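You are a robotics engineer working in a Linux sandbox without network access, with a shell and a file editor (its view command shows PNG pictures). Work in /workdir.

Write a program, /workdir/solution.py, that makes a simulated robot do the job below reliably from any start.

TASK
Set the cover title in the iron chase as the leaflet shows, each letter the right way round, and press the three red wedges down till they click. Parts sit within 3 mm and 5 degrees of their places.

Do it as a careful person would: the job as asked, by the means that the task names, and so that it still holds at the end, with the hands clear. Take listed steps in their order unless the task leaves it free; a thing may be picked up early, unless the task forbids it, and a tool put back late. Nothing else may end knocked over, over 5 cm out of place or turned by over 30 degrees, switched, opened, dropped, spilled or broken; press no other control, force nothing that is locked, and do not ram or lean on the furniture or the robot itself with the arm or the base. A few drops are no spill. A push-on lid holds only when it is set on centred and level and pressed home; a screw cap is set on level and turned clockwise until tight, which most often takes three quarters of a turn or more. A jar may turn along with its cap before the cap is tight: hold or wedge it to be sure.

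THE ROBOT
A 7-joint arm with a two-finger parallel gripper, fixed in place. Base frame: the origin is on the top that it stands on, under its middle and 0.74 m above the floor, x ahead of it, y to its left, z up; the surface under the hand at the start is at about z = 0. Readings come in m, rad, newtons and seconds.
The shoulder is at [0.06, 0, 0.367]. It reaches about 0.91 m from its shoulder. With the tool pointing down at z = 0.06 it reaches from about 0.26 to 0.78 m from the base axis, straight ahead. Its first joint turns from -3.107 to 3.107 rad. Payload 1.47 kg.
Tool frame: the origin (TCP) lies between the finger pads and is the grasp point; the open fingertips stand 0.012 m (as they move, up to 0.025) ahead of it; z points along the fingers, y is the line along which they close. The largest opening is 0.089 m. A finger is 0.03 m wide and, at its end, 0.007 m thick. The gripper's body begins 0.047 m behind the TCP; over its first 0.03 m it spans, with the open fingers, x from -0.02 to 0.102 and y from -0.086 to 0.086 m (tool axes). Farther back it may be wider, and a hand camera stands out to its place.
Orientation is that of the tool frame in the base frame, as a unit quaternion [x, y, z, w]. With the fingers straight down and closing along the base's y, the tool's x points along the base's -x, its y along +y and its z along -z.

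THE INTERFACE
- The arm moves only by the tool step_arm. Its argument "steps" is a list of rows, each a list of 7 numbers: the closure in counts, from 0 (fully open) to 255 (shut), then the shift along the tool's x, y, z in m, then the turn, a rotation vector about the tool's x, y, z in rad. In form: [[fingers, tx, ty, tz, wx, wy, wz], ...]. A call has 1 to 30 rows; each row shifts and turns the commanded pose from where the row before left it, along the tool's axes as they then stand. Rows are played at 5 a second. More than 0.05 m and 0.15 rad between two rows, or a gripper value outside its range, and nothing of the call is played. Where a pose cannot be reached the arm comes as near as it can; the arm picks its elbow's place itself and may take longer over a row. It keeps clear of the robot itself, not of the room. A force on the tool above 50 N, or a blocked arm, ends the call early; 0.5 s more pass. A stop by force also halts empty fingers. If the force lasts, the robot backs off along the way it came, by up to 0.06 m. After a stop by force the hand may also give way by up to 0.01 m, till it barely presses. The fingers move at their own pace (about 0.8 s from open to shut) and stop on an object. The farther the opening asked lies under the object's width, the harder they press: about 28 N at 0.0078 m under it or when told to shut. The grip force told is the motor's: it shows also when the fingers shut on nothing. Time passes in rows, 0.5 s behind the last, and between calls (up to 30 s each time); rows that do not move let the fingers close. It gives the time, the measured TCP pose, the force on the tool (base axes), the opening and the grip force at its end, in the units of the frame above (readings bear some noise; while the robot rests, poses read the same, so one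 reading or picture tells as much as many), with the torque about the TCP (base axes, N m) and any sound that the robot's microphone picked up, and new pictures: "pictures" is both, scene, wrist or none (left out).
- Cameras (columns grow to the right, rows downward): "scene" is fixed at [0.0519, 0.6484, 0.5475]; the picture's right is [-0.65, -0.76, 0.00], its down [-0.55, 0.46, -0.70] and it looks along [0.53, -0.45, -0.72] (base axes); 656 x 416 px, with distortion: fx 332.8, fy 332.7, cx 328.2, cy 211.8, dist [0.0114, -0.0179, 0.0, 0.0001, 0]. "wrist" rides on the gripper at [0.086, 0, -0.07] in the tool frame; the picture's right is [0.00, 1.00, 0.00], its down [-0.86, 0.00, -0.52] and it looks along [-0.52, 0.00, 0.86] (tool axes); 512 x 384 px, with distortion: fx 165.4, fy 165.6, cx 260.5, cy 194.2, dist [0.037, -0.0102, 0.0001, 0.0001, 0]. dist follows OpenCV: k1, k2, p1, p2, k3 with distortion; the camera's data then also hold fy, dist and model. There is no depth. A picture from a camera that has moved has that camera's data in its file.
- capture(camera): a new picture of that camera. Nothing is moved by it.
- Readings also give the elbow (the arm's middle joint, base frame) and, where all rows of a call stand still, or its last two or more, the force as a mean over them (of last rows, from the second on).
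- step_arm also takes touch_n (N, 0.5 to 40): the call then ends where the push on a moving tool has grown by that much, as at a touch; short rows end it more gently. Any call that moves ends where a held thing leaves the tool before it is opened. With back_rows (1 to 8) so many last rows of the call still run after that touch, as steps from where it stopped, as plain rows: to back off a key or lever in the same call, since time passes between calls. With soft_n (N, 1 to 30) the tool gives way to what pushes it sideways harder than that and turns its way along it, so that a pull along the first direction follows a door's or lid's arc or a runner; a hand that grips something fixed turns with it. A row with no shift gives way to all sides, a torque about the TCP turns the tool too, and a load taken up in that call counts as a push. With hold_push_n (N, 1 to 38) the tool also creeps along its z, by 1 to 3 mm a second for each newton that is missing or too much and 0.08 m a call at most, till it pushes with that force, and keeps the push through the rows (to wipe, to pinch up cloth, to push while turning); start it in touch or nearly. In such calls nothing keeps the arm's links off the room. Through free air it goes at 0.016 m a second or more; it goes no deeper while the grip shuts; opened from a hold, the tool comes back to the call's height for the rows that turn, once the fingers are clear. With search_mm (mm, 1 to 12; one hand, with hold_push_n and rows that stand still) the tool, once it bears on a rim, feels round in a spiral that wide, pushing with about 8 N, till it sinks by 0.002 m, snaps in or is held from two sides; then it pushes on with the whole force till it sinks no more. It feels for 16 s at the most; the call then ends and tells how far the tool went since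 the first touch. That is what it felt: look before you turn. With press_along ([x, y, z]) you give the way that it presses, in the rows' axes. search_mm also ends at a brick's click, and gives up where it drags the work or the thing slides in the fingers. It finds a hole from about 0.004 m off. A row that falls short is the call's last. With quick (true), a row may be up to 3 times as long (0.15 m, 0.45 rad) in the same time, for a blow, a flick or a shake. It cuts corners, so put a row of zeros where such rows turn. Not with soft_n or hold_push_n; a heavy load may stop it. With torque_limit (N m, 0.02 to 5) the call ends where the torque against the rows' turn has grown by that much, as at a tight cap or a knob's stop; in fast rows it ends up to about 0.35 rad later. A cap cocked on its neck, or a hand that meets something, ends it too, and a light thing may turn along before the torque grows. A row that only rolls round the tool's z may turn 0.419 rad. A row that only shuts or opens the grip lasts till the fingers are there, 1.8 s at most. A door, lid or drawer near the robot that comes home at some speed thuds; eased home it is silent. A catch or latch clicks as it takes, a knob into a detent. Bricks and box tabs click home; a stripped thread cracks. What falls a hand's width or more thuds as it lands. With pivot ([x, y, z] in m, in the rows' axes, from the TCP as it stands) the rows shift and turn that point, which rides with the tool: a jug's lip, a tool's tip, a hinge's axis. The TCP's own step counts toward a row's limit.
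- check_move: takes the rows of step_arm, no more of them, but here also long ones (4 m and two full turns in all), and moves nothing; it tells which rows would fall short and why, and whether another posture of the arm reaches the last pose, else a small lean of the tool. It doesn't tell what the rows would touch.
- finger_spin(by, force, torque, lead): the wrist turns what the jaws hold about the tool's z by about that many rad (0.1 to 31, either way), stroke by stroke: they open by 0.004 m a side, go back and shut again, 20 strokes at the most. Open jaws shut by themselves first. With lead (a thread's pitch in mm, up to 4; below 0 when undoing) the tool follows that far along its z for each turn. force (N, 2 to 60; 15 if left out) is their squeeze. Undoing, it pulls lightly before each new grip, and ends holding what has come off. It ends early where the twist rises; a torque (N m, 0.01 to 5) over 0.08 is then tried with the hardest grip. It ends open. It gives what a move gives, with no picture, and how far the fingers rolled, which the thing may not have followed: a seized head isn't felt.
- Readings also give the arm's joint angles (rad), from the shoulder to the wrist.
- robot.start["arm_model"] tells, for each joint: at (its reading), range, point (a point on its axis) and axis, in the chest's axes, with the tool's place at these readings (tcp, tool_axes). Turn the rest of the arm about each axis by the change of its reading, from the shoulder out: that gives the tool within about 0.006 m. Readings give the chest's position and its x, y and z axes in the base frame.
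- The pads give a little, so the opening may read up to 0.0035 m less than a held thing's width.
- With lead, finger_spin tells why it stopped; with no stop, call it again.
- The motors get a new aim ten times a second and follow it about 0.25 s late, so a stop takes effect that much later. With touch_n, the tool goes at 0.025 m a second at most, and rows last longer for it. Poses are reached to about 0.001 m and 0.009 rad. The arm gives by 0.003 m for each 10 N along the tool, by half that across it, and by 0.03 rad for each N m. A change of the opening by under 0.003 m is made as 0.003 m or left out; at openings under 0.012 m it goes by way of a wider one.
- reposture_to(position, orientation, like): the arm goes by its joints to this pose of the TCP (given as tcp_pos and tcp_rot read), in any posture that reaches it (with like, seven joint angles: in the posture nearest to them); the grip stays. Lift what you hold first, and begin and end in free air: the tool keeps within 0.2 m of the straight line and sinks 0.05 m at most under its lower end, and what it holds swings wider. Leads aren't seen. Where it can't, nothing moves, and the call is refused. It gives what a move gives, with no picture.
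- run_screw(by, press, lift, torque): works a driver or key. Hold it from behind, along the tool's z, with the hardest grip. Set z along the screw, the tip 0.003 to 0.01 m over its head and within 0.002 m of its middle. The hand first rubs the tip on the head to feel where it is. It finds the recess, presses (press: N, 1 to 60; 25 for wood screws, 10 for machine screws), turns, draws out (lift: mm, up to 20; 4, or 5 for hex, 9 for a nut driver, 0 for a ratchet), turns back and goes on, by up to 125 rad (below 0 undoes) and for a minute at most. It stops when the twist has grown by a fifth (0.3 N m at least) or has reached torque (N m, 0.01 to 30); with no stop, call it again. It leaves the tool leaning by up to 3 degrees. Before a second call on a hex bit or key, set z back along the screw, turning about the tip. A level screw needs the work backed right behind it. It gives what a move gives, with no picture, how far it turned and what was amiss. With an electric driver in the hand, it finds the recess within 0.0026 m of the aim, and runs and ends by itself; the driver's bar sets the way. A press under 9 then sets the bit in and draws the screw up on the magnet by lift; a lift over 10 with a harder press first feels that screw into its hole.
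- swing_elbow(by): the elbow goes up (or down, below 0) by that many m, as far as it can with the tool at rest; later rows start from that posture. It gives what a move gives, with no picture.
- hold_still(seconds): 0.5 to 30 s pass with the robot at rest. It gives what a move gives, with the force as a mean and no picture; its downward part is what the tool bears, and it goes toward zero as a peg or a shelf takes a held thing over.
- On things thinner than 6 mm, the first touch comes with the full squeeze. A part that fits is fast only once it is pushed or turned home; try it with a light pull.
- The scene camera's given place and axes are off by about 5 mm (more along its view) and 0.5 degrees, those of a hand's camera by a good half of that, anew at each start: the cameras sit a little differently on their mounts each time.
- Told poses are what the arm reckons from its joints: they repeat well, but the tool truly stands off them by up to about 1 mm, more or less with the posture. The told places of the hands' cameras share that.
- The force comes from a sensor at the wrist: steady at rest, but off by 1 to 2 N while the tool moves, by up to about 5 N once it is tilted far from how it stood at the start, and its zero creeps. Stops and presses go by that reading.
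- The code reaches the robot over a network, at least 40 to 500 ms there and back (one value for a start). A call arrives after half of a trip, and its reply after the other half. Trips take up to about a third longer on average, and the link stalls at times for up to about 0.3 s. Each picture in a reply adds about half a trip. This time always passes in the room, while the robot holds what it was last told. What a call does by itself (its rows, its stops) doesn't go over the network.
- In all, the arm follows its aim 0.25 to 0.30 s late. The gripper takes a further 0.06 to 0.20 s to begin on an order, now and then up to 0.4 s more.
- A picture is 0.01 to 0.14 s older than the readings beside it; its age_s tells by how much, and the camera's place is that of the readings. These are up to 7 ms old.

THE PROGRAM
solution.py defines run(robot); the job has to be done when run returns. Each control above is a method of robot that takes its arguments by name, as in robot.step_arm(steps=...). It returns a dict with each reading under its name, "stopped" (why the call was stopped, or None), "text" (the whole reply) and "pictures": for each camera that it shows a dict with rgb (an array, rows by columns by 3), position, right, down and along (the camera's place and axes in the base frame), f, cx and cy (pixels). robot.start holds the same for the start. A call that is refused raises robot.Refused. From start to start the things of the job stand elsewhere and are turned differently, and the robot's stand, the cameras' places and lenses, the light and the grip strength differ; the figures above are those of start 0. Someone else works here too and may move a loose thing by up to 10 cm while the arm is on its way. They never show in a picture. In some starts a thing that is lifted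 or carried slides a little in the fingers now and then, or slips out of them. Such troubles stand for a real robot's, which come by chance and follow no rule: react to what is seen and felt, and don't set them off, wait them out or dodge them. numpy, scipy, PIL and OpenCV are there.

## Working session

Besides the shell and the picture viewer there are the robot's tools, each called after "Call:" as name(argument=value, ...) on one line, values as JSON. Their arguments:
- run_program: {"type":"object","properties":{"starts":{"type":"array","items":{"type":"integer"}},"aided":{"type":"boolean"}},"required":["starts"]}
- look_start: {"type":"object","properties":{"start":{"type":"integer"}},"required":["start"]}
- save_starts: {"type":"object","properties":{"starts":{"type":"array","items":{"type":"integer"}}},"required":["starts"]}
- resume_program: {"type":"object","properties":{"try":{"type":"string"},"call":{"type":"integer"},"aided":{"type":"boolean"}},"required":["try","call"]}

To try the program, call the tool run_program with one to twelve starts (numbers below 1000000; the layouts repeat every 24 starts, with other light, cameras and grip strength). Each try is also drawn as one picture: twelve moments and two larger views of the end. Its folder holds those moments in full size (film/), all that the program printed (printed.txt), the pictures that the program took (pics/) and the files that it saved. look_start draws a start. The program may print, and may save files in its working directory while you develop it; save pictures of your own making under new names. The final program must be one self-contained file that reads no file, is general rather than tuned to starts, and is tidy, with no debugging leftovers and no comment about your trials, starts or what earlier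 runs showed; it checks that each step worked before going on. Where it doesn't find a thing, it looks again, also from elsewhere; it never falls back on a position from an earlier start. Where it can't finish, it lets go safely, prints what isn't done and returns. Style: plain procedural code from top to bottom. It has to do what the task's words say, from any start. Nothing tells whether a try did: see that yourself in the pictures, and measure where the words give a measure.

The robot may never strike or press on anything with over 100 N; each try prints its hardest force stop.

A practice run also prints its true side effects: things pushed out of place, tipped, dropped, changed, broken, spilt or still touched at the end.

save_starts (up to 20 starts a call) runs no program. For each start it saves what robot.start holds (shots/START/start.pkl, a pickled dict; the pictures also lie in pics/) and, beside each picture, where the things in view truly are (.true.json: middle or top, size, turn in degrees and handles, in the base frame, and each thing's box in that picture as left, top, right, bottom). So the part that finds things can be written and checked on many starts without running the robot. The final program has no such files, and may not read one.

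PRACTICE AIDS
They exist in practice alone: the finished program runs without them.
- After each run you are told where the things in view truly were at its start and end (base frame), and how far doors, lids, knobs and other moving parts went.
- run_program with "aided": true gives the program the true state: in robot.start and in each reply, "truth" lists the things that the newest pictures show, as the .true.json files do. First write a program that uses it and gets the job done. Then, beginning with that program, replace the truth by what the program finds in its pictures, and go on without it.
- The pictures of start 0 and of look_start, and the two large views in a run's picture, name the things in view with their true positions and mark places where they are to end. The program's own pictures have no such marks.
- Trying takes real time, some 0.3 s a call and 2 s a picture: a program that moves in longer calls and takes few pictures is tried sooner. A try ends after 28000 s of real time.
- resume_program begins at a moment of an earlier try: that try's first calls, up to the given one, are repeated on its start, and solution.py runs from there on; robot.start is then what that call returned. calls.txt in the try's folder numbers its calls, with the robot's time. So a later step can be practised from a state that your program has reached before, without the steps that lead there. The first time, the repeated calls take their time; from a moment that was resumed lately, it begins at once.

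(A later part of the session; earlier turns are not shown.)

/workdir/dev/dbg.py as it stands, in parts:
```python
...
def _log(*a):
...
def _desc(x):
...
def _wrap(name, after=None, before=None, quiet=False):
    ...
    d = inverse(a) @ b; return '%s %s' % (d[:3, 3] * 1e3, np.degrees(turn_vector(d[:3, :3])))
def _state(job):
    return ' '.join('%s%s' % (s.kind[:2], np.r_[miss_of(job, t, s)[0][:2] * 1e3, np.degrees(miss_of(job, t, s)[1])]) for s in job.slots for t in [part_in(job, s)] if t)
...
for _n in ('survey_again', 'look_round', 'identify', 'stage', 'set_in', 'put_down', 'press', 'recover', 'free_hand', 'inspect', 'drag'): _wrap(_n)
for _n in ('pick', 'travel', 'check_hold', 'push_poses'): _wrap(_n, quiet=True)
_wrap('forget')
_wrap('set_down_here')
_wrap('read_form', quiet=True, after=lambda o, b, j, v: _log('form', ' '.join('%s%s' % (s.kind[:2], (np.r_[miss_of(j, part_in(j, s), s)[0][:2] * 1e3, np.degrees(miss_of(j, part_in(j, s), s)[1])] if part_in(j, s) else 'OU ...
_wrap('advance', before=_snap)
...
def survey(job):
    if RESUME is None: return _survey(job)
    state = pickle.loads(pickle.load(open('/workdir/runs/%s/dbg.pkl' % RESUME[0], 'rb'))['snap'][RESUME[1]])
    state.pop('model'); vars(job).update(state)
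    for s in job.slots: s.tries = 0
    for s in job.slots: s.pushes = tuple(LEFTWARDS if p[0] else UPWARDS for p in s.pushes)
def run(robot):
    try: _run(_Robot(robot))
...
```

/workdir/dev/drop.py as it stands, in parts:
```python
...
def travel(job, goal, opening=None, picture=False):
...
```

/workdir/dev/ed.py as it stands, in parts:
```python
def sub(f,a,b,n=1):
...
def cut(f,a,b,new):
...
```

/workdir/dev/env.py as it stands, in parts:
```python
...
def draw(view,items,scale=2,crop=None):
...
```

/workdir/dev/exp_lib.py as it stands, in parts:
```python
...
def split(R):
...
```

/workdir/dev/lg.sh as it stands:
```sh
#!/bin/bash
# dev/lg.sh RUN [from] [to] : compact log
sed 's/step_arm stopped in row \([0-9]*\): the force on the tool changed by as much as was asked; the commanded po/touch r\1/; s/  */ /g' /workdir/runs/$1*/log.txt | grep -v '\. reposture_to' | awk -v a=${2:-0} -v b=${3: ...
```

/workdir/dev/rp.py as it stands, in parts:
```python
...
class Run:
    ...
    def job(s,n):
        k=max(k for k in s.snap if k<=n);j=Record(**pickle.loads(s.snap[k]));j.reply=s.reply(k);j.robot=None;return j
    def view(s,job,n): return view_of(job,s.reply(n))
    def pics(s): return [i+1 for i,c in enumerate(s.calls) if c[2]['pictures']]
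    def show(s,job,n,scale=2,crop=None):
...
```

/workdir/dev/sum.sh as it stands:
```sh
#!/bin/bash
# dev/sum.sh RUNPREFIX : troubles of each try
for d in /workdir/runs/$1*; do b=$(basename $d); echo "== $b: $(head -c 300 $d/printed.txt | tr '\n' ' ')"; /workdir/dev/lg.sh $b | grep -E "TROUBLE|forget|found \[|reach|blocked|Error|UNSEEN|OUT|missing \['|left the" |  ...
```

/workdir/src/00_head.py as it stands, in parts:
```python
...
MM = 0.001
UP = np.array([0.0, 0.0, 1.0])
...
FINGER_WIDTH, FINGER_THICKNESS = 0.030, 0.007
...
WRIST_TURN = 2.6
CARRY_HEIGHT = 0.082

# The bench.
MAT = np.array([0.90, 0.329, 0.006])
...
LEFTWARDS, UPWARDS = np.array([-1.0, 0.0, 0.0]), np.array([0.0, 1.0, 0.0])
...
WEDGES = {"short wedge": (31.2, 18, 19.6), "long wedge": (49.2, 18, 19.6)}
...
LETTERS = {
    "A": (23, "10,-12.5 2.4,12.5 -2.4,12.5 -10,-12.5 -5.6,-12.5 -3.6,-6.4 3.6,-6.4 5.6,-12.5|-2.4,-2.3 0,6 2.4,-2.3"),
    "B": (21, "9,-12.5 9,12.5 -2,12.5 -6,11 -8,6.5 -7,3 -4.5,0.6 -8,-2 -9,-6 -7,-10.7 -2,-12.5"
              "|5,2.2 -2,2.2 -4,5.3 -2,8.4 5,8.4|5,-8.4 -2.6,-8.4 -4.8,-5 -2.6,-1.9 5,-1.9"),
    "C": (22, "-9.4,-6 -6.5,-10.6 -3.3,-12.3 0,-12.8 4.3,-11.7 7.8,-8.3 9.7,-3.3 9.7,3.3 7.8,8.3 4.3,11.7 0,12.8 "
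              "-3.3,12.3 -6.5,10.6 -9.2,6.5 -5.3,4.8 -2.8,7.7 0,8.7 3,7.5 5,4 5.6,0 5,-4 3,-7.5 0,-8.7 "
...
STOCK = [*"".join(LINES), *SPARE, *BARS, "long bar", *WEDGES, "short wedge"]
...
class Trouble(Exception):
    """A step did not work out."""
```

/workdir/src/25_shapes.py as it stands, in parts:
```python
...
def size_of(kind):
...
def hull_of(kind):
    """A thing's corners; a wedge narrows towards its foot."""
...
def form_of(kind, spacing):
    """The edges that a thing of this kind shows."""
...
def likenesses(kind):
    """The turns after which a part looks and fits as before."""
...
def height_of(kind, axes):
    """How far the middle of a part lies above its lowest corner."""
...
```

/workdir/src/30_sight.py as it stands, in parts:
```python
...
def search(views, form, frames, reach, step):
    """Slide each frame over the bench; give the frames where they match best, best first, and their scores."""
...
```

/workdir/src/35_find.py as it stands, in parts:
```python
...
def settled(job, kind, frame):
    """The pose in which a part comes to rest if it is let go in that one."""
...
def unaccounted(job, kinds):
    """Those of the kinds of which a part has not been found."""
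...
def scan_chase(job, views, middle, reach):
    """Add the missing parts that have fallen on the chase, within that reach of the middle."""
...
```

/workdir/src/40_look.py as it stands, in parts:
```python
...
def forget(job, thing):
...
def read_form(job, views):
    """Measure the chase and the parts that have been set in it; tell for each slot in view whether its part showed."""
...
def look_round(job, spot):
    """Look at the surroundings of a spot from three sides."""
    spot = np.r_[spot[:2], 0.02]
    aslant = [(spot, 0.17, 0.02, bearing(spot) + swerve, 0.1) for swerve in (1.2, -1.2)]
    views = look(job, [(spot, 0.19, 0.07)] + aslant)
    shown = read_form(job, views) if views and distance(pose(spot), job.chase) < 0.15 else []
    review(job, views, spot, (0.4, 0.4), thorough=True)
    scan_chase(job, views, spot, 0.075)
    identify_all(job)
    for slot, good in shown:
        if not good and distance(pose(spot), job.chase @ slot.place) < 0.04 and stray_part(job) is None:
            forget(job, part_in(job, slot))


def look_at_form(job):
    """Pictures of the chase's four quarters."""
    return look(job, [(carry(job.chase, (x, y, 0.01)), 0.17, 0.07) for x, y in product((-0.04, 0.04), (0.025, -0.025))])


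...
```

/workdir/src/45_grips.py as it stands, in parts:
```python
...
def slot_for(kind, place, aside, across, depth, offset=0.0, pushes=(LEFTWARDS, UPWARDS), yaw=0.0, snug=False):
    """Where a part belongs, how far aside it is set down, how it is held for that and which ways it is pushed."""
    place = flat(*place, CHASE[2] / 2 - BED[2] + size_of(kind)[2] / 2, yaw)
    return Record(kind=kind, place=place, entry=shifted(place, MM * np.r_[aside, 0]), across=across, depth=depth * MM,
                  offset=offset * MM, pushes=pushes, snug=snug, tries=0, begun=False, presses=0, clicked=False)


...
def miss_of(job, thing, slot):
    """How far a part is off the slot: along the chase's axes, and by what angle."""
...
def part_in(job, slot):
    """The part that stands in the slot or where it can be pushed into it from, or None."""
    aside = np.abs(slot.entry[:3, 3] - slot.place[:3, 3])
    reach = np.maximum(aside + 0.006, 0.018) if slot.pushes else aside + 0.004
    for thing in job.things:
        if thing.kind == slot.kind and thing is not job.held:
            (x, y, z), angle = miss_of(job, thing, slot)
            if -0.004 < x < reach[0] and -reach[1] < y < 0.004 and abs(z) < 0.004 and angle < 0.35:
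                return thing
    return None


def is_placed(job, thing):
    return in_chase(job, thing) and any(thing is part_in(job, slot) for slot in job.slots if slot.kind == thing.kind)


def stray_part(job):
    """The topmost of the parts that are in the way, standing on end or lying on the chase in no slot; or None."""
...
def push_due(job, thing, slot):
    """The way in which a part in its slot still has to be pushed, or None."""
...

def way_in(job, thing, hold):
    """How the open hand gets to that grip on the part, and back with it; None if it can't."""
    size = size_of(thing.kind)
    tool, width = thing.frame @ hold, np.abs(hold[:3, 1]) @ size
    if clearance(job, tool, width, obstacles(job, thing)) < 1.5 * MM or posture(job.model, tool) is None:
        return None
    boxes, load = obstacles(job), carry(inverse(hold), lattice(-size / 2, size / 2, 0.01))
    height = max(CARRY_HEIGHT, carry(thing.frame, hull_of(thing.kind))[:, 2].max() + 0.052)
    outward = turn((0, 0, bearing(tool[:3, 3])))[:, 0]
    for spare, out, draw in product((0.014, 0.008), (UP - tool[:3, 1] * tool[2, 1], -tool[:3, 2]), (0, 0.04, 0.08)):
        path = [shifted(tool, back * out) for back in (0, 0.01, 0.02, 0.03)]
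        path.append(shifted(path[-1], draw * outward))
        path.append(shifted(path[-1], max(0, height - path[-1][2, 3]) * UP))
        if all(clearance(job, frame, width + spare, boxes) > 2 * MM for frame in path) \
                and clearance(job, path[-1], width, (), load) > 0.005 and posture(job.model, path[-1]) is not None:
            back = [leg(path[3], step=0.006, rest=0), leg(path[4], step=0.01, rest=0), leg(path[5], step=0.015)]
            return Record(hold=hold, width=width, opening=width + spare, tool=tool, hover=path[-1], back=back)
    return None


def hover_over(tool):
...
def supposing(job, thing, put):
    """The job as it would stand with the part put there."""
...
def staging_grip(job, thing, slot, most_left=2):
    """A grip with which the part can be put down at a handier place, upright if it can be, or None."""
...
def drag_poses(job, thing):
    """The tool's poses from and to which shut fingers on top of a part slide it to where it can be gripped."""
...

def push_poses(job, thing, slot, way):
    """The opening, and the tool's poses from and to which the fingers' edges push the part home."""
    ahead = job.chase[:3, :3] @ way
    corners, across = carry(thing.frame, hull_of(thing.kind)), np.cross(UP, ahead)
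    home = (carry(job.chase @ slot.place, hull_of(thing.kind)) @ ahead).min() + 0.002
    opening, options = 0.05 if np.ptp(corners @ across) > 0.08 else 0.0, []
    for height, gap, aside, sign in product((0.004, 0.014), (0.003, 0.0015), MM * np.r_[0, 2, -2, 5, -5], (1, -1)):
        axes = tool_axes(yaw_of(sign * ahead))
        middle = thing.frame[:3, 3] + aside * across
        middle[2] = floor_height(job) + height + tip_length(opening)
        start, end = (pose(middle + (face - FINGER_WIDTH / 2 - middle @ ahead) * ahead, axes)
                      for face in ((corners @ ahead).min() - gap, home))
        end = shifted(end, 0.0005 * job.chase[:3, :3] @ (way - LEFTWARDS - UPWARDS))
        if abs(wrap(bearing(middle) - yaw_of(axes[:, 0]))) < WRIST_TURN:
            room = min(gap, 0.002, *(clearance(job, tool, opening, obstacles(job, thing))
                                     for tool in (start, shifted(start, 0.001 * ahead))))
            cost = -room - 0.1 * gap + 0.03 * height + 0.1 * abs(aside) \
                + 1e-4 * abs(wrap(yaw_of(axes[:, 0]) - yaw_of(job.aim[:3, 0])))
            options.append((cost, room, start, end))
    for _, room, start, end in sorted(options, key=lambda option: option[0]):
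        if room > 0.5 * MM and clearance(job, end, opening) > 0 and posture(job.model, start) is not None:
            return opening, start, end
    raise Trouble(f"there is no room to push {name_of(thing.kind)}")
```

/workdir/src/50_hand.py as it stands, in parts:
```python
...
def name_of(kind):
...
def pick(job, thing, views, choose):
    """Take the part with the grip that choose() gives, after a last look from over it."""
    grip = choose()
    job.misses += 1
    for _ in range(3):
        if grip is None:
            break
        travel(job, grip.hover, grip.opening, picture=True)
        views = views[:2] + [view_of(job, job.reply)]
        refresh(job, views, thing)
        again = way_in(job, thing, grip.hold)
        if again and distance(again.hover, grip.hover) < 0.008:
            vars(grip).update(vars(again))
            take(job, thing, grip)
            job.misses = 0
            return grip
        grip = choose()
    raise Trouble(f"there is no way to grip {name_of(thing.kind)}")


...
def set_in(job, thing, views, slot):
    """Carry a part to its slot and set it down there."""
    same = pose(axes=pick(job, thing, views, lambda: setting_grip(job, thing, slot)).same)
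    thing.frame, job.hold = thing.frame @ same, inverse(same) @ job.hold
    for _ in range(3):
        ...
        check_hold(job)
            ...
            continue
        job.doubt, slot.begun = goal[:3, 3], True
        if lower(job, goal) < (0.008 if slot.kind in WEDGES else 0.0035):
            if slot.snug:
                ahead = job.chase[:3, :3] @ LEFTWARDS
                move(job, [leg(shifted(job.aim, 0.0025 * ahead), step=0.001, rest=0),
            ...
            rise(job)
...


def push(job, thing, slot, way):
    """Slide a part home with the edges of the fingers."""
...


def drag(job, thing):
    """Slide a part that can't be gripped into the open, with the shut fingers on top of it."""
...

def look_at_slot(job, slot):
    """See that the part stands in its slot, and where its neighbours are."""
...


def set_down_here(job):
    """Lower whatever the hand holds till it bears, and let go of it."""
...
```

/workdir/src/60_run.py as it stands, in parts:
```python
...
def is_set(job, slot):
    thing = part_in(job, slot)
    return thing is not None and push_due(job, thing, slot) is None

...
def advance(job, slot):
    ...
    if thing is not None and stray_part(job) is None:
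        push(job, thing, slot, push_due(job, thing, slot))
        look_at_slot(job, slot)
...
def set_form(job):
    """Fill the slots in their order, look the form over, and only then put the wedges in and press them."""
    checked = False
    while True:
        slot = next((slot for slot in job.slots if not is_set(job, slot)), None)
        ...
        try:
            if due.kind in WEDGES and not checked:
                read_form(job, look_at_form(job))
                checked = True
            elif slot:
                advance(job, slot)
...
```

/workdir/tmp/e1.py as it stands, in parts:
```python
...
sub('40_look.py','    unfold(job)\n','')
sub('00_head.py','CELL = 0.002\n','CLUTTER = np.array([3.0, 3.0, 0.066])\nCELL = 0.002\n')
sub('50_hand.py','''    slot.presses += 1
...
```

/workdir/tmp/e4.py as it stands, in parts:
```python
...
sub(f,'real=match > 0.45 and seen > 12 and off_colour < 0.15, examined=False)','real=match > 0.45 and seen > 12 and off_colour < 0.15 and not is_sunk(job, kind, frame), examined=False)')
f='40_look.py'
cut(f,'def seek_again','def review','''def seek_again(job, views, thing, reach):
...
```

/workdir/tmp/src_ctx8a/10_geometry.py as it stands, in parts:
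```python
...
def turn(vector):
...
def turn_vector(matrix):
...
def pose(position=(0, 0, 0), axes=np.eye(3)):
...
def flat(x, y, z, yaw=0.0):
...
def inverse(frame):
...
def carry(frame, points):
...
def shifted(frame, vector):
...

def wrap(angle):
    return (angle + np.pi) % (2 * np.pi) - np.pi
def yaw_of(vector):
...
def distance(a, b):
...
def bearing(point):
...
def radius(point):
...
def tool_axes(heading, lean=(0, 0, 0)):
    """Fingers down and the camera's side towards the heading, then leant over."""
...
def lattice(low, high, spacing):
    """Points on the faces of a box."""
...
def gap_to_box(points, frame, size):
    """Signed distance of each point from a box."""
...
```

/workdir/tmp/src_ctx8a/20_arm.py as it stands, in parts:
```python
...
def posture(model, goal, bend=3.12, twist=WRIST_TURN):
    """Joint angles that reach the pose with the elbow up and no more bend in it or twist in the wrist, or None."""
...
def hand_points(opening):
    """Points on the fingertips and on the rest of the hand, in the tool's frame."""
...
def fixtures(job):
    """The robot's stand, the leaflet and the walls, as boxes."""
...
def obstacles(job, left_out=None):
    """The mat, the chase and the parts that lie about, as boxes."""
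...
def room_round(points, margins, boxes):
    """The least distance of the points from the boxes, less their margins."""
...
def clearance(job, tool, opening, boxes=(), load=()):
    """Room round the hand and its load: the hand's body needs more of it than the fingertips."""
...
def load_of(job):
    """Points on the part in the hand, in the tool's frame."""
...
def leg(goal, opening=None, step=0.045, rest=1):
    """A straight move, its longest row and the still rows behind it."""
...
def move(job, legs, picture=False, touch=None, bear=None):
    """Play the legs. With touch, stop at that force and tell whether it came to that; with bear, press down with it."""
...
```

```bash
cd /workdir && python - <<'E'
import glob,re
import numpy as np
rows=[];n={}
for d in sorted(glob.glob('runs/02[1-6]_*')+glob.glob('runs/031_*')+glob.glob('runs/039_*')):
    try: L=open(d+'/log.txt').read().split('\n')
    except: continue
    cur=None
    for l in L:
        m=re.search(r'(set_in|stage) \[(.+?) \[',l)
        if m: cur=(m.group(1),m.group(2))
        if 'in hand' in l:
            v=[float(x) for x in re.findall(r'-?\d+\.\d',l.split('in hand')[1])]
            n[cur[1] if len(cur[1])>1 else 'letter']=n.get(cur[1] if len(cur[1])>1 else 'letter',0)+1
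            if max(abs(v[0]),abs(v[2]))>2 or abs(v[4])>3: print(d[5:],l.split()[0],cur,v)
        if 'not in the grip' in l: print(d[5:],l.split()[0],cur,'LOST')
print(n)
E
```

```text
021_start75 699 ('set_in', 'long wedge') [1.8, -0.0, -1.2, -0.1, -8.7, -0.0]
021_start75 703 ('set_in', 'long wedge') [0.3, -0.2, -1.0, 0.2, -4.2, -0.1]
021_start75 860 ('set_in', 'long wedge') [1.8, -0.0, -1.0, -0.1, -13.5, 0.0]
021_start76 533 ('stage', 'side bar') [-2.1, 0.1, 1.2, 0.4, -0.3, 0.1]
021_start76 546 ('set_in', 'side bar') [0.0, 0.4, 2.1, 0.5, -0.3, 0.1]
021_start77 94 ('stage', 'E') [-1.4, 0.1, 7.7, 0.0, 17.2, 0.3]
021_start77 542 ('set_in', 'side bar') [0.0, -0.3, 2.4, -0.3, 0.1, -0.0]
021_start78 456 ('set_in', 'side bar') [-0.8, 0.3, 2.9, 0.2, -1.4, -0.3]
023_start100 548 ('set_in', 'side bar') [-1.2, -0.0, 2.1, -0.1, 0.5, -0.2]
023_start101 120 ('stage', 'E') [-4.0, 0.0, 8.0, 0.0, 10.2, 0.1]
023_start111 525 ('set_in', 'side bar') [-0.6, 0.6, 2.7, 0.8, -0.4, -0.1]
023_start113 410 ('stage', 'I') LOST
023_start113 603 ('stage', 'long bar') [2.2, 0.3, 3.1, 0.2, 0.4, 0.3]
023_start99 578 ('set_in', 'side bar') [-1.1, -0.2, 2.2, -0.2, 0.3, -0.2]
025_start146 463 ('set_in', 'side bar') [0.4, -0.3, 2.3, -0.5, -0.2, 0.2]
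025_start153 527 ('set_in', 'side bar') [-0.4, -0.2, 2.4, -0.3, -0.5, -0.2]
025_start154 463 ('stage', 'long bar') [-3.2, 0.2, -10.6, 0.3, -11.7, 0.1]
025_start154 503 ('set_in', 'side bar') [0.2, -0.2, 2.2, -0.4, -0.4, -0.1]
025_start155 469 ('set_in', 'side bar') [-1.2, -0.7, 3.1, -0.9, -1.2, -0.4]
025_start160 372 ('stage', 'R') [1.8, -0.4, 3.1, -0.2, 0.4, 0.1]
025_start162 77 ('set_in', 'long bar') [0.7, -0.0, 0.2, 0.1, -3.8, 0.2]
025_start164 242 ('stage', 'thin strip') LOST
025_start164 263 ('stage', 'thin strip') LOST
025_start167 266 ('set_in', 'thin strip') [-2.3, 0.3, -1.1, 0.5, -0.6, 1.1]
025_start167 570 ('set_in', 'side bar') [-1.2, 0.3, 2.7, 0.3, -0.4, -0.1]
026_start168 294 ('stage', 'thin strip') [6.7, 0.5, -0.2, 0.1, -4.9, -0.2]
026_start175 289 ('set_in', 'D') [-0.8, -0.1, -2.2, -0.0, -1.6, -0.0]
026_start175 693 ('stage', 'D') [-2.6, 0.1, -0.6, -0.0, -0.2, 0.3]
026_start180 595 ('set_in', 'side bar') [1.3, -0.6, 2.6, -0.7, -0.6, -0.5]
026_start182 64 ('set_in', 'long bar') [0.6, -0.1, 2.8, -0.0, 0.4, -0.1]
026_start182 649 ('stage', 'long bar') [-2.3, -0.0, 0.9, 0.3, 0.2, 0.1]
026_start187 726 ('set_in', 'side bar') [-0.9, -0.0, 2.3, -0.0, -0.1, -0.1]
026_start188 279 ('stage', 'thin strip') LOST
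031_start195 436 ('set_in', 'D') [1.1, 0.4, -2.4, 0.2, -1.4, 0.1]
031_start195 512 ('stage', 'side bar') [-2.2, 0.1, 1.9, 0.3, -0.6, 0.8]
031_start195 525 ('set_in', 'side bar') [0.0, -0.5, 2.6, -0.8, -1.0, -0.3]
031_start205 73 ('set_in', 'long bar') LOST
031_start205 177 ('set_in', 'D') [0.4, -0.3, 2.3, -0.3, -0.2, -0.2]
031_start205 393 ('stage', 'R') [-2.6, -0.2, -0.4, -0.1, -0.2, -0.2]
031_start205 416 ('set_in', 'R') [0.4, -0.3, 2.4, -0.1, -0.3, -0.3]
031_start207 532 ('set_in', 'side bar') [-0.5, -0.3, 3.2, -0.6, -1.6, -0.4]
031_start212 550 ('set_in', 'side bar') [-0.9, -0.2, 2.3, -0.2, 0.0, 0.1]
031_start214 364 ('stage', 'R') [-1.2, -0.2, 5.2, -0.0, 10.4, -0.4]
031_start214 433 ('set_in', 'A') [0.3, -0.1, 2.4, 0.1, 0.7, -0.4]
031_start214 456 ('stage', 'I') [-2.7, 0.1, -1.2, 0.0, -0.5, 0.1]
039_start193 615 ('set_in', 'long bar') [0.3, -0.2, 2.5, -0.3, -1.2, -0.0]
039_start194 467 ('set_in', 'side bar') [-0.7, -0.0, 2.3, -0.2, -0.2, -0.7]
039_start196 442 ('stage', '*') [-0.5, 0.0, 0.7, -0.3, -4.2, 0.4]
039_start199 78 ('set_in', 'long bar') [0.9, -0.1, 2.5, -0.1, -1.8, -0.2]
039_start199 82 ('set_in', 'long bar') [-0.2, 0.1, 3.7, 0.1, 2.1, 0.2]
039_start199 489 ('set_in', 'side bar') [0.0, -0.7, 2.8, -0.9, -1.1, -0.6]
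039_start200 442 ('set_in', 'side bar') [-3.2, -0.9, 8.7, -1.4, -3.3, -0.6]
039_start201 530 ('set_in', 'side bar') [-0.6, 0.3, 2.2, 0.3, -0.2, -0.2]
{'long bar': 128, 'letter': 781, 'thin strip': 79, 'side bar': 59, 'short wedge': 104, 'long wedge': 68}
```

```bash
cd /workdir; sh dev/sum.sh 039_start19 14 150; echo; grep -c "form" runs/0{25,31,39}_*/log.txt | awk -F: '{s+=$2} END {print s, "form reads"}'; grep UNSEEN runs/0{25,31}_*/log.txt runs/039_start19*/log.txt runs/039_start201/log.txt | sed 's/\[[^]]*\]//g' | cut -c1-150
```

```text
== 039_start192: The title is set and the wedges have clicked. cpu 72 mem 335 real 1915 s, sim 1413 s, troubles 4 
 38 87.6 forget [short wedge [ 351.7 -205.5 16.0] m0.75 r0.00]
 46 104.8 forget [short wedge [ 477.6 -136.5 15.8] m0.79 r0.00]
 54 122.2 forget [long wedge [ 235.2 -170.4 15.9] m0.78 r0.00]
 88 188.9 ! step_arm stopped in row 9: the held thing left the tool; the commanded pose is now the measured one [ 0.3 0.0 -0.5]
 88 191.4 T take : stopped in row 9: the held thing left the tool; the commanded pose is now the measured one
 89 192.5 forget [N [497.1 470.9 59.3] up[0.3 0.1 1.0] m0.59 r0.82]
 95 202.0 scan for ['N'] found [N [508.8 473.4 11.9] m0.60 r0.81]
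 105 217.9 ! reposture_to the held thing left the tool; the commanded pose is now the measured one thud [-0.1 -0.2 -0.6]
 105 218.6 T travel : the held thing left the tool; the commanded pose is now the measured one
 106 219.6 forget [N [447.5 474.0 107.1] m0.60 r0.73]
 112 233.1 scan for ['N'] found [N [448.1 473.2 17.8] m0.57 r0.76]
 209 440.3 ! reposture_to the held thing left the tool; the commanded pose is now the measured one [ 1.5 -0.3 -0.6]
 209 441.6 T travel : the held thing left the tool; the commanded pose is now the measured one
 210 442.7 forget [A [402.9 382.8 56.9] m0.63 r0.93]
== 039_start193: The title is set and the wedges have clicked. cpu 88 mem 341 real 2440 s, sim 1772 s, troubles 2 
 38 92.7 forget [short wedge [ 356.0 -121.5 16.0] m0.81 r0.00]
 46 111.4 forget [short wedge [382.5 -61.1 15.9] m0.80 r0.00]
 54 130.4 forget [long wedge [239.3 -30.7 15.9] m0.81 r0.00]
 63 150.2 forget [Y [129.5 583.0 11.0] up[ 1.0 -0.0 0.0] m0.77 r0.00]
 65 154.7 mount [ 1.9 1.7 -6.4] [-0.2 0.2 0.2] missing ['short wedge', 'short wedge'] 22
 68 162.6 scan for ['short wedge', 'short wedge'] found [short wedge [307.1 -34.0 15.8] m0.80 r0.00]
 75 179.3 ! reposture_to the held thing left the tool; the commanded pose is now the measured one [-0.6 0.4 0.2]
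 75 180.8 T travel : the held thing left the tool; the commanded pose is now the measured one
 76 182.1 forget [long bar [341.0 234.2 61.2] m0.73 r0.00]
 82 192.7 scan for ['long bar', 'long bar'] found [long bar [335.1 178.2 24.7] up[-0.2 1.0 0.0] m0.71 r0.00]
 90 208.4 forget [short wedge [307.1 -34.0 15.8] m0.80 r0.00]
 163 372.0 forget [E [288.7 441.1 17.5] m0.66 r0.00]
 273 628.9 forget [G [229.0 455.2 17.5] m0.71 r0.00]
 365 835.6 forget [Y [318.3 440.4 17.5] m0.70 r0.00]
== 039_start194: The title is set and the wedges have clicked. cpu 64 mem 328 real 2016 s, sim 1375 s, troubles 0 
 38 97.2 forget [short wedge [ 415.7 -158.4 15.9] m0.81 r0.00]
 46 116.5 forget [short wedge [ 309.0 -244.1 16.0] m0.81 r0.00]
 54 136.1 forget [long wedge [ 272.3 -141.4 15.9] m0.82 r0.00]
 158 393.9 forget [D [242.5 623.9 17.5] m0.69 r0.83]
 158 393.9 scan for ['D', 'D'] found [D [237.2 562.1 17.4] m0.68 r0.75]
 268 659.8 forget [* [283.6 416.4 17.5] m0.62 r0.00]
== 039_start196: The title is set and the wedges have clicked. cpu 84 mem 344 real 2338 s, sim 1689 s, troubles 1 
 38 98.7 forget [short wedge [ 380.3 -206.1 16.0] m0.79 r0.00]
 46 118.2 forget [short wedge [ 438.2 -121.1 15.9] m0.80 r0.00]
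 54 137.4 forget [long wedge [ 313.0 -218.8 14.9] up[-0.2 -0.0 1.0] m0.83 r0.00]
 64 161.0 forget [* [388.0 711.6 7.3] up[-1.0 0.0 0.0] m0.82 r0.00]
 316 770.2 forget [R [304.4 405.1 17.5] m0.70 r0.00]
 404 976.9 forget [D [304.2 404.3 17.5] m0.69 r0.00]
 455 1100.2 forget [* [304.6 405.1 13.0] up[-1.0 0.0 0.0] m0.73 r0.00]
 482 1165.1 forget [* [304.1 450.0 17.5] m0.69 r0.00]
 589 1416.9 ! reposture_to the held thing left the tool; the commanded pose is now the measured one [-2.1 2.4 0.1]
 589 1419.0 T travel : the held thing left the tool; the commanded pose is now the measured one
 590 1420.3 forget [short wedge [379.2 181.5 56.0] m0.80 r0.00]
 596 1433.5 scan for ['short wedge', 'short wedge'] found [short wedge [399.2 128.6 14.4] up[0.0 1.0 0.3] m0.79 r0.00]
 604 1451.5 forget [short wedge [399.2 128.6 14.4] up[0.0 1.0 0.3] m0.79 r0.00]
 644 1545.5 forget [short wedge [364.8 540.0 15.8] m0.77 r0.00]
== 039_start198: The title is set and the wedges have clicked. cpu 61 mem 329 real 1836 s, sim 1260 s, troubles 0 
 38 93.0 forget [short wedge [ 342.3 -160.5 15.9] m0.75 r0.00]
 46 111.6 forget [short wedge [ 380.9 -203.3 15.8] m0.81 r0.00]
 54 130.5 forget [long wedge [ 249.8 -191.5 15.9] m0.79 r0.00]
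 505 1194.9 form NUNSEEN *[-2.0 -0.1 0.3] sh[-0.5 -1.6 1.3] (19)
== 039_start199: The title is set and the wedges have clicked. cpu 69 mem 335 real 2108 s, sim 1478 s, troubles 1 
 38 88.3 forget [short wedge [408.4 -66.7 15.9] m0.77 r0.00]
 46 106.3 forget [short wedge [470.7 -93.7 14.2] up[-0.3 -0.0 1.0] m0.81 r0.00]
 54 124.5 forget [long wedge [ 245.3 -168.3 15.9] m0.82 r0.00]
 116 262.1 forget [N [273.6 469.7 17.5] m0.64 r0.00]
 292 661.4 forget [* [287.8 410.0 17.5] m0.66 r0.00]
 521 1184.7 ! reposture_to the held thing left the tool; the commanded pose is now the measured one [-3.0 0.4 -0.5]
 521 1186.3 T travel : the held thing left the tool; the commanded pose is now the measured one
 522 1187.5 forget [short wedge [352.3 82.5 56.7] m0.72 r0.00]
 528 1198.2 scan for ['short wedge', 'short wedge'] found [short wedge [371.4 32.9 14.3] up[0.0 1.0 0.3] m0.84 r0.00]
 536 1212.4 forget [short wedge [371.4 32.9 14.3] up[0.0 1.0 0.3] m0.84 r0.00]
 575 1299.8 forget [short wedge [287.1 409.3 14.2] up[0.0 1.0 0.3] m0.79 r0.00]
 599 1352.6 forget [short wedge [273.3 470.0 15.8] m0.80 r0.00]
 629 1411.2 form NUNSEEN *[-2.6 0.4 0.9] (19)

530 form reads
runs/025_start146/log.txt: 478 1111.1   form NUNSEEN * (17)
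runs/025_start154/log.txt: 518 1164.7   form NUNSEEN * (17)
runs/025_start155/log.txt: 484 1064.1   form NUNSEEN * (17)
runs/025_start160/log.txt: 615 1537.2   form NUNSEEN * (17)
runs/025_start160/log.txt: 668 1655.3   form NUNSEEN * (19)
runs/025_start162/log.txt: 163  355.7   form NUNSEEN D (4)
runs/025_start162/log.txt: 308  671.9   form NUNSEEN (7)
runs/025_start162/log.txt: 634 1386.8   form NUNSEEN E * (19)
runs/031_start197/log.txt: 581 1418.5   form NUNSEEN * (17)
runs/031_start205/log.txt: 161  405.3   form lo NUNSEEN (3)
runs/031_start205/log.txt: 189  472.9   form NUNSEEN (4)
runs/031_start205/log.txt: 234  587.0   form NUNSEEN EUNSEEN DUNSEEN (5)
runs/031_start205/log.txt: 256  645.5   form N DUNSEEN (6)
runs/031_start205/log.txt: 300  758.0   form NUNSEEN EUNSEEN DUNSEEN RUNSEEN (7)
runs/031_start207/log.txt: 547 1423.2   form NUNSEEN * (17)
runs/031_start208/log.txt: 676 1540.3   form NUNSEEN E * (19)
runs/031_start214/log.txt: 637 1508.8   form NUNSEEN * si sh (19)
runs/039_start192/log.txt: 577 1244.5   form NUNSEEN E * (17)
runs/039_start192/log.txt: 630 1355.3   form NUNSEEN * sh (19)
runs/039_start193/log.txt: 672 1538.5   form NUNSEEN * (17)
runs/039_start198/log.txt: 505 1194.9   form NUNSEEN * sh (19)
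runs/039_start199/log.txt: 629 1411.2   form NUNSEEN * (19)
```

```bash
cd /workdir && cp -r src tmp/src_ctx9a && cat dev/ed.py && grep -n "miss_of\|hover_over\|drag" src/*.py dev/*.py tmp/p4.py | cut -c1-170; cat dev/exp6.py; cat dev/drop.py; cat tmp/p4.py
```

```text
def sub(f,a,b,n=1):
    s=open('/workdir/src/'+f).read();assert s.count(a)>=1,(f,a);open('/workdir/src/'+f,'w').write(s.replace(a,b) if n==0 else s.replace(a,b,n))
def cut(f,a,b,new):
    s=open('/workdir/src/'+f).read();i=s.index(a);j=s.index(b,i) if b else len(s);open('/workdir/src/'+f,'w').write(s[:i]+new+s[j:])
src/45_grips.py:38:def miss_of(job, thing, slot):
src/45_grips.py:51:            (x, y, z), angle = miss_of(job, thing, slot)
src/45_grips.py:120:def hover_over(tool):
src/45_grips.py:134:        ends = [posture(job.model, frame) for frame in (thing.frame @ pose(axes=same) @ seat, goal, hover_over(goal))]
src/45_grips.py:291:def drag_poses(job, thing):
src/50_hand.py:159:        travel(job, hover_over(job.chase @ slot.entry @ job.hold), picture=True)
src/50_hand.py:184:    travel(job, hover_over(start), opening)
src/50_hand.py:194:    move(job, [leg(clear, step=0.001, rest=2), leg(hover_over(clear), step=0.008)])
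src/50_hand.py:197:def drag(job, thing):
src/50_hand.py:200:    start, end = drag_poses(job, thing)
src/50_hand.py:240:    travel(job, hover_over(tool), 0.0)
src/50_hand.py:248:    move(job, [leg(hover_over(tool), step=0.005)])
src/60_run.py:44:        drag(job, thing)
src/60_run.py:123:        miss, angle = miss_of(job, thing, slot)
dev/dbg.py:47:    return ' '.join('%s%s' % (s.kind[:2], np.r_[miss_of(job, t, s)[0][:2] * 1e3, np.degrees(miss_of(job, t, s)[1])]) for s in job.slots for t in [part_in(jo
dev/dbg.py:50:    _log('  -> miss', *((miss_of(job, t, slot)[0] * 1e3, '%.1f deg' % np.degrees(miss_of(job, t, slot)[1])) if t else ('NONE',)), 'things', len(job.things))
dev/dbg.py:51:for _n in ('survey_again', 'look_round', 'identify', 'stage', 'set_in', 'put_down', 'press', 'recover', 'free_hand', 'inspect', 'drag'): _wrap(_n)
dev/dbg.py:55:_wrap('read_form', quiet=True, after=lambda o, b, j, v: _log('form', ' '.join('%s%s' % (s.kind[:2], (np.r_[miss_of(j, part_in(j, s), s)[0][:2] * 1e3, np.deg
dev/dbg.py:65:_wrap('push', after=lambda o, b, j, t, s, w: _log('  pushed to', miss_of(j, t, s)[0] * 1e3, 'force', np.array(_CALLS[-2][2]['contact_force']) @ j.chase[:3, 
dev/exp1.py:5:    if first: travel(job,hover_over(T),0.0)
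dev/exp1.py:20:    move(job,[leg(hover_over(T),step=0.01)])
dev/exp1.py:26:    move(job,[leg(hover_over(T),step=0.01)])
RESUME=('026_start188', 295)
class _Done(BaseException): pass
_advance0 = advance
def advance(job, slot):
    if slot.kind != 'thin strip': raise _Done
    return _advance0(job, slot)
_run1 = run
def run(robot):
    try: _run1(robot)
    except _Done: pass
# practice only: open the fingers on purpose over chosen places, to exercise the recovery code
_travel0, _DROPPED, _RNG = travel, set(), [None]
_wrap('scan_chase', quiet=True, before=lambda job, *a: (len(job.things), time.process_time()), after=lambda o, b, job, *a: _log('scan_chase %.0fs found' % (time.process_time() - b[1]), *[_desc(t) for t in job.things[b[0]:]]))
def travel(job, goal, opening=None, picture=False):
    if _RNG[0] is None: _RNG[0] = np.random.default_rng(int(abs(job.robot.start['pictures']['scene']['position'][0]) * 1e6))
    rng = _RNG[0]
    i = next((i for i, s in enumerate(job.slots) if not is_set(job, s)), None) if job.held is not None else None
    if i is not None and i not in _DROPPED and distance(goal, job.chase) < 0.13:
        _DROPPED.add(i)
        if rng.random() < DROP_RATE:
            u = 1.0 if rng.random() < OVER_CHASE else rng.uniform(0, 0.5)
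            p = job.aim[:3, 3] * (1 - u) + goal[:3, 3] * u + rng.normal(0, 0.02, 3); p[2] = 0.095
            tilt = rng.uniform(0, 0.4) * np.cross(UP, turn((0, 0, bearing(p)))[:, 0]) + rng.normal(0, 0.15, 3)
            there = pose(p, turn(tilt) @ (goal if u > 0.5 else job.aim)[:3, :3])
            if posture(job.model, there) is not None and clearance(job, there, 0.05, obstacles(job), load_of(job)) > 0.01:
                _travel0(job, there)
                _log('DROP', _desc(job.held), 'over chase' if u == 1 else '')
                set_fingers(job, job.reply['opening'] + 0.012); set_fingers(job, 0.0)
                raise Trouble('let fall on purpose')
    return _travel0(job, goal, opening, picture)
DROP_RATE, OVER_CHASE = 0.3, 0.4
"""whole chains: mode real = parts as they lie; mode drop = random poses"""
import sys;sys.path.insert(0,'dev')
from env import *
from multiprocessing import Pool
S=pickle.load(open('tmp/scan_old.pkl','rb'))
import signal
LIM=40
def _h(*a): raise TimeoutError
signal.signal(signal.SIGALRM,_h)
def chain(job,thing,slot,rng):
    res=''
    for k in range(6):
        if setting_grip(job,thing,slot): return res+'.'
        g=staging_grip(job,thing,slot)
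        if not g: return res+'X'
        f=g.put.tool@inverse(g.put.hold);thing.frame=pose(f[:3,3]+rng.normal(0,1,3)*(.001,.001,0),turn((0,0,rng.normal(0,.02)))@f[:3,:3])
        res+=str(turns_left(thing.kind,up_of(thing.kind,f[:3,:3])))
    return res+'LOOP'
def one(a):
    s,mode=a
    D=load(s);job=begin(Record(start=D['start']));job.mat,job.leaflet,job.tint,job.chase,job.things=S[s]
    out=[];t0=time.time();rng=np.random.default_rng(s);n=0
    for i,slot in enumerate(job.slots):
        thing=loose_part(job,slot);f0=thing.frame
        if thing is None: continue
        if mode=='drop' and rng.random()<0.5:
            for _ in range(200):
                axes=turn((0,0,rng.uniform(0,7)))@([np.eye(3)]+ways_to_lie(thing.kind)[:1 if thing.kind in BARS else None])[rng.integers(2 if thing.kind in BARS else 1+len(ways_to_lie(thing.kind)))]
                u=rng.uniform(0,.8);p=f0[:3,3]*(1-u)+job.chase[:3,3]*u+rng.normal(0,.02,3)
                thing.frame=pose((*p[:2],ground(job,p)+height_of(thing.kind,axes)+1e-4),axes)
                pts=carry(thing.frame,lattice(-size_of(thing.kind)/2,size_of(thing.kind)/2,.004))
                if room_round(pts,np.zeros(len(pts)),obstacles(job,thing)+fixtures(job))>-0.003 and room_round(pts,np.zeros(len(pts)),obstacles(job,thing)[1:])>0 and not within(job.chase,CHASE,p): break
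            else: thing.frame=f0
            f0=thing.frame;n+=1
        elif mode=='drop': thing.frame=job.chase@slot.place;continue
        tt=time.time();signal.alarm(LIM)
        try: res=chain(job,thing,slot,rng)
        except TimeoutError: res='TIME'
        signal.alarm(0)
        if res[-1]!='.' or len(res)>4: out.append(f'\n   {slot.kind}: {res} at {np.round(f0[:3,3]*1e3)} up {np.round(f0[2,:3],1)} {time.time()-tt:.0f}s')
        if res[-1]!='.': pickle.dump((s,i,f0,[(t.kind,t.frame) for t in job.things if t is not thing]),open(f'tmp/fail_{mode}_{s}_{i}.pkl','wb'))
        thing.frame=job.chase@slot.place
    return f'layout {s-24} n {n} {time.time()-t0:.0f}s '+''.join(out)
if __name__=='__main__':
    with Pool(2) as p:
        for m in p.imap(one,[(s,sys.argv[1]) for s in [int(a) for a in sys.argv[2:]] or range(24,48)]): print(m,flush=True)
```

```bash
cd /workdir && PYTHONPATH=dev python - <<'E'
from ed import *
sub('00_head.py','CARRY_HEIGHT = 0.082\n','CARRY_HEIGHT, DROOP = 0.082, 0.3\n')
sub('10_geometry.py','def wrap(angle):','''def turned_about(frame, point, angle):
    return flat(*point, angle) @ shifted(frame, -point)


def wrap(angle):''')
# hover
sub('45_grips.py','''def hover_over(tool):
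    return shifted(tool, max(0.03, CARRY_HEIGHT - tool[2, 3]) * UP)


''','')
sub('45_grips.py','def way_in(job, thing, hold):','''def hover_over(tool, load=((0, 0, 0),)):
    """Where the hand travels above that pose: the higher, the farther its load reaches out and could droop."""
    lever = np.linalg.norm(load @ tool[:2, :3].T, axis=1).max()
    return shifted(tool, max(0.03, CARRY_HEIGHT + DROOP * lever - tool[2, 3]) * UP)


def way_in(job, thing, hold):''')
sub('45_grips.py','height = max(CARRY_HEIGHT, carry(','height = max(hover_over(tool, load)[2, 3], carry(')
sub('45_grips.py','''        ends = [posture(job.model, frame) for frame in (thing.frame @ pose(axes=same) @ seat, goal, hover_over(goal))]
''','''        hover = hover_over(goal, carry(inverse(seat), hull_of(thing.kind)))
        ends = [posture(job.model, frame) for frame in (thing.frame @ pose(axes=same) @ seat, goal, hover)]
''')
sub('50_hand.py','hover_over(job.chase @ slot.entry @ job.hold), picture','hover_over(job.chase @ slot.entry @ job.hold, load_of(job)), picture')
# slots
sub('45_grips.py','tries=0, begun=False, presses=0, clicked=False)','tries=0, begun=False, hemmed=False, presses=0,\n                  clicked=False)')
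cut('45_grips.py','def miss_of(','def is_placed(','''def miss_of(job, thing, slot):
    """How far a part is off the slot, in the chase's axes: its shift and its turn."""
    frame = inverse(job.chase) @ thing.frame
    turns = [turn_vector(frame[:3, :3] @ same @ slot.place[:3, :3].T) for same in likenesses(thing.kind)]
    return frame[:3, 3] - slot.place[:3, 3], min(turns, key=np.linalg.norm)


def lines_up(job, thing, slot):
    """Whether a part stands in the slot or where it can be pushed into it from."""
    aside = np.abs(slot.entry[:3, 3] - slot.place[:3, 3])
    reach = np.maximum(aside + 0.006, 0.018) if slot.pushes else aside + 0.004
    (x, y, z), spin = miss_of(job, thing, slot)
    return -0.004 < x < reach[0] and -reach[1] < y < 0.004 and abs(z) < 0.004 and np.linalg.norm(spin) < 0.35


def part_in(job, slot):
    """The slot's part, or None. A letter that later parts hem in counts even if it has been knocked out of line."""
    for thing in job.things:
        if thing.kind == slot.kind and thing is not job.held:
            near = (np.abs(miss_of(job, thing, slot)[0]) < (0.035, 0.018, 0.004)).all() and thing.frame[2, 2] > 0.95
            if lines_up(job, thing, slot) or near and slot.hemmed and slot.kind in LETTERS:
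                return thing
    return None


''')
cut('45_grips.py','def drag_poses(','def push_poses(','''def sliding_pose(job, thing, way, angle=0.0):
    """The tool's pose from which the shut fingers, on top of a part, can turn it and shift it that way; or None."""
    size, middle, boxes = size_of(thing.kind), thing.frame[:3, 3], obstacles(job, thing)
    top = middle + height_of(thing.kind, settled(job, thing.kind, thing.frame)[:3, :3]) * UP
    long_axis = thing.frame[:3, size.argmax()] * size.max()
    for lean, along, swerve in product((0, 0.3, -0.3, 0.55), (0, 0.3, -0.3), np.array([0, 4, 2, 6, 1, 3, 5, 7]) / 4):
        axes = tool_axes(yaw_of(long_axis) + swerve * np.pi, lean * turn((0, 0, bearing(middle)))[:, 1])
        tips = hand_points(0.0)[0] @ axes.T
        start = pose(top + along * long_axis - tips[tips[:, 2] < tips[:, 2].min() + 0.5 * MM].mean(0), axes)
        if all(clearance(job, shifted(tool, 0.002 * UP), 0.0, boxes) > MM and posture(job.model, tool) is not None
               for tool in (start, shifted(turned_about(start, middle, angle), way), shifted(start, 0.04 * UP))):
            return start
    return None


def way_into_the_open(job, thing):
    """The shift that brings a part to where it can be gripped."""
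    size, middle = size_of(thing.kind), thing.frame[:3, 3]
    outline, boxes = carry(thing.frame, lattice(-size / 2, size / 2, 0.006)), obstacles(job, thing)
    on_table = middle[2] < height_of(thing.kind, settled(job, thing.kind, thing.frame)[:3, :3]) + 0.002
    barriers = (boxes if on_table else boxes[1:]) + fixtures(job)

    def room(points):
        return room_round(points + 0.002 * UP, np.zeros(len(points)), [box for box in barriers if box[1][2] > 0.005])

    def worth(way):
        edge = gap_to_box((outline + way) * (1, 1, 0), job.mat, MAT + UP)
        return min(room(outline + way), max(edge.min(), -edge.max())) - 0.1 * np.linalg.norm(way) \\
            - 0.05 * abs(radius(middle + way) - 0.47)

    least = min(room(outline), 0.003) - MM
    ways = [turn((0, 0, angle))[:, 0] * length for angle in np.arange(16) * np.pi / 8 for length in (0.02, 0.04, 0.06)]
    ways = [way for way in ways if all(room(outline + way * t) > least for t in np.linspace(0, 1, 7))]
    for way in sorted(ways, key=worth, reverse=True)[:16]:
        put = Record(kind=thing.kind, frame=settled(job, thing.kind, shifted(thing.frame, way)))
        if sliding_pose(job, thing, way) is not None and staging_grip(supposing(job, thing, put), put, None):
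            return way
    raise Trouble(f"{name_of(thing.kind)} can't be slid into the open")


''')
sub('45_grips.py','''"""The opening, and the tool's poses from and to which the fingers' edges push the part home."""''','''"""The opening, and the tool's poses from and to which the fingers' edges push the part home; or None."""''')
sub('45_grips.py','''    raise Trouble(f"there is no room to push {name_of(thing.kind)}")''','''    return None''')
cut('50_hand.py','def push(job','def look_at_slot(','''def push(job, thing, way, opening, start, end):
    """Push a part along with the edges of the fingers, till it is stopped."""
    travel(job, hover_over(start), opening)
    job.doubt = start[:3, 3]
    if move(job, [leg(shifted(start, 0.018 * UP), step=0.005), leg(start, step=0.003)], touch=4):
        raise Trouble(f"the fingers met something behind {name_of(thing.kind)}")
    ahead = job.chase[:3, :3] @ way
    near = shifted(end, -min(0.0045, distance(start, end)) * ahead)
    move(job, [leg(near, step=0.002, rest=0), leg(end, step=0.0006)], touch=2.5)
    face = job.tool[:3, 3] @ ahead + FINGER_WIDTH / 2
    thing.frame = shifted(thing.frame, max(0, face - (carry(thing.frame, hull_of(thing.kind)) @ ahead).min()) * ahead)
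    clear = shifted(job.aim, -min(0.004, distance(start, job.aim)) * ahead)
    move(job, [leg(clear, step=0.001, rest=2), leg(hover_over(clear), step=0.008)])


def slide(job, thing, way, angle=0.0):
    """Turn a part and shift it, with the shut fingers on top of it."""
    job.doubt, start = thing.frame[:3, 3], sliding_pose(job, thing, way, angle)
    if start is None:
        raise Trouble(f"there is no room to slide {name_of(thing.kind)}")
    travel(job, shifted(start, 0.04 * UP), 0.0)
    met = move(job, [leg(shifted(start, 0.01 * UP), step=0.005), leg(shifted(start, -0.004 * UP), step=0.001)], touch=3)
    if not met or job.tool[2, 3] > start[2, 3] + 0.006:
        raise Trouble(f"the fingers did not land on {name_of(thing.kind)}")
    hold, turned = inverse(job.tool) @ thing.frame, turned_about(job.aim, thing.frame[:3, 3], angle)
    move(job, [leg(job.aim, rest=4), leg(turned, rest=0), leg(shifted(turned, way), step=0.003)], touch=15, bear=4)
    thing.frame, thing.examined = settled(job, thing.kind, job.tool @ hold), False
    move(job, [leg(shifted(job.aim, 0.004 * UP), step=0.001), leg(shifted(job.aim, 0.04 * UP), step=0.008)])


def bring_home(job, thing, slot, way):
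    """Push a part that way into its slot; slide it there if it is out of line or there is no room behind it."""
    poses = lines_up(job, thing, slot) and push_poses(job, thing, slot, way)
    if poses:
        push(job, thing, way, *poses)
    else:
        shift, spin = miss_of(job, thing, slot)
        slide(job, thing, job.chase[:3, :3] @ (shift * (-1, -1, 0)), np.clip(-spin[2], -1, 1))


''')
sub('50_hand.py','''        job.doubt, slot.begun = goal[:3, 3], True
''','''        job.doubt, slot.begun = goal[:3, 3], True
        for one, following in zip(job.slots, job.slots[1:]):
            one.hemmed = following.begun
''')
sub('60_run.py','return thing is not None and push_due(','return thing is not None and lines_up(job, thing, slot) and push_due(')
sub('60_run.py','push(job, thing, slot, push_due(job, thing, slot))','bring_home(job, thing, slot, push_due(job, thing, slot))')
sub('60_run.py','                push(job, thing, slot, way)','                bring_home(job, thing, slot, way)')
sub('60_run.py','        drag(job, thing)\n','''        job.misses = 0
        slide(job, thing, way_into_the_open(job, thing))
        look_round(job, thing.frame[:3, 3])
''')
sub('60_run.py','''        miss, angle = miss_of(job, thing, slot)
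        if np.linalg.norm(miss) > 0.003 or angle > np.radians(5):
            yield f"{name_of(slot.kind)} is {np.linalg.norm(miss) / MM:.1f} mm and {np.degrees(angle):.0f} degrees off"
''','''        miss, angle = np.linalg.norm(miss_of(job, thing, slot), axis=1)
        if miss > 0.003 or angle > np.radians(5):
            yield f"{name_of(slot.kind)} is {miss / MM:.1f} mm and {np.degrees(angle):.0f} degrees off"
''')
sub('60_run.py','    checked = False\n','    looks_left = 4\n')
sub('60_run.py','''            if due.kind in WEDGES and not checked:
                read_form(job, look_at_form(job))
                checked = True
''','''            if due.kind in WEDGES and looks_left:
                looks_left -= 1
                check_form(job)
                looks_left = 0
''')
sub('50_hand.py','def set_down_here(job):','''def check_form(job):
    """See that all the parts set so far still stand in their slots."""
    for slot, good in read_form(job, look_at_form(job)):
        if not good:
            job.doubt = (job.chase @ slot.place)[:3, 3]
            raise Trouble(f"{name_of(slot.kind)} does not show in its place")


def set_down_here(job):''')
cut('40_look.py','''    for slot, good in shown:
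        if not good and distance''','def look_at_form','''    unseen = [slot for slot, good in shown if not good and stray_part(job) is None]
    for slot in unseen:
        forget(job, part_in(job, slot))
    for slot in unseen:
        scan_chase(job, views, (job.chase @ slot.place)[:3, 3], 0.025)


''')
E
python - <<'E'
s=open('/workdir/dev/dbg.py').read()
s=s.replace("np.degrees(miss_of(job, t, s)[1])","_ang(job, t, s)").replace("np.degrees(miss_of(job, t, slot)[1])","_ang(job, t, slot)").replace("np.degrees(miss_of(j, part_in(j, s), s)[1])","_ang(j, part_in(j, s), s)")
s=s.replace("def _state(job):","def _ang(j, t, s): return np.degrees(np.linalg.norm(miss_of(j, t, s)[1]))\ndef _state(job):")
s=s.replace("'inspect', 'drag')","'inspect', 'check_form', 'push')").replace("'check_hold', 'push_poses')","'check_hold')")
s=s.replace("_wrap('push', after=lambda o, b, j, t, s, w:","_wrap('slide', before=lambda j, t, w, a=0: _log('  by', w @ j.chase[:3, :3] * 1e3, '%.0f deg' % np.degrees(a)))\n_wrap('scan_chase', quiet=True, before=lambda job, *a: (len(job.things), time.process_time(), unaccounted(job, STOCK)), after=lambda o, b, job, *a: b[2] and _log('scan_chase for', b[2], '%.0fs found' % (time.process_time() - b[1]), *[_desc(t) for t in job.things[b[0]:]]))\n_wrap('bring_home', quiet=True, after=lambda o, b, j, t, s, w:")
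s=s.replace("    for s in job.slots: s.tries = 0\n","    for s in job.slots: s.tries = 0\n    for s, n in zip(job.slots, job.slots[1:] + [Record(begun=False)]): s.hemmed = n.begun\n")
open('/workdir/dev/dbg.py','w').write(s)
s=open('/workdir/dev/drop.py').read()
s='\n'.join(l for l in s.split('\n') if not l.startswith("_wrap('scan_chase'"))
open('/workdir/dev/drop.py','w').write(s)
s=open('/workdir/dev/rp.py').read()
s=s.replace("j.robot=None;return j","j.robot=None\n        for a,b in zip(j.slots,j.slots[1:]+[Record(begun=False)]): a.hemmed=b.begun;a.pushes=tuple(LEFTWARDS if p[0] else UPWARDS for p in a.pushes)\n        return j")
open('/workdir/dev/rp.py','w').write(s)
E
export OMP_NUM_THREADS=1 OPENBLAS_NUM_THREADS=1; cat > tmp/g1.py <<'E'
import sys;sys.path.insert(0,'/workdir/dev')
from rp import *
import env
R=Run('039_start200');job=R.job(461)
sb=[s for s in job.slots if s.kind=='side bar'][0]
job.things.append(Record(kind='side bar',frame=job.chase@shifted(sb.place,(0.005,0.002,0)),read=0,examined=False))
views=[R.view(job,n) for n in (457,459,461)]
env.look=lambda j,s:views
env.identify_all=lambda j:None
t0=time.time()
n0=list(job.things)
env.look_round(job,(job.chase@sb.place)[:3,3])
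print(time.time()-t0,unaccounted(job,STOCK))
for t in job.things:
    if not any(t is o for o in n0):
        f=inverse(job.chase)@t.frame;print(t.kind,f[:3,3]*1e3,np.degrees(turn_vector(f[:3,:3])),t.match,t.read,is_placed(job,t))
cv2.imwrite('tmp/a.png',np.vstack([draw(v,[(form_of(t.kind,0.002),t.frame) for t in job.things if not any(t is o for o in n0)],4,((job.chase@pose((.04,.02,0)))[:3,3],480)) for v in views]).reshape(3,480,480,3).transpose(1,0,2,3).reshape(480,-1,3))
E
python tmp/g1.py
```

```text
3.5995306968688965 []
```

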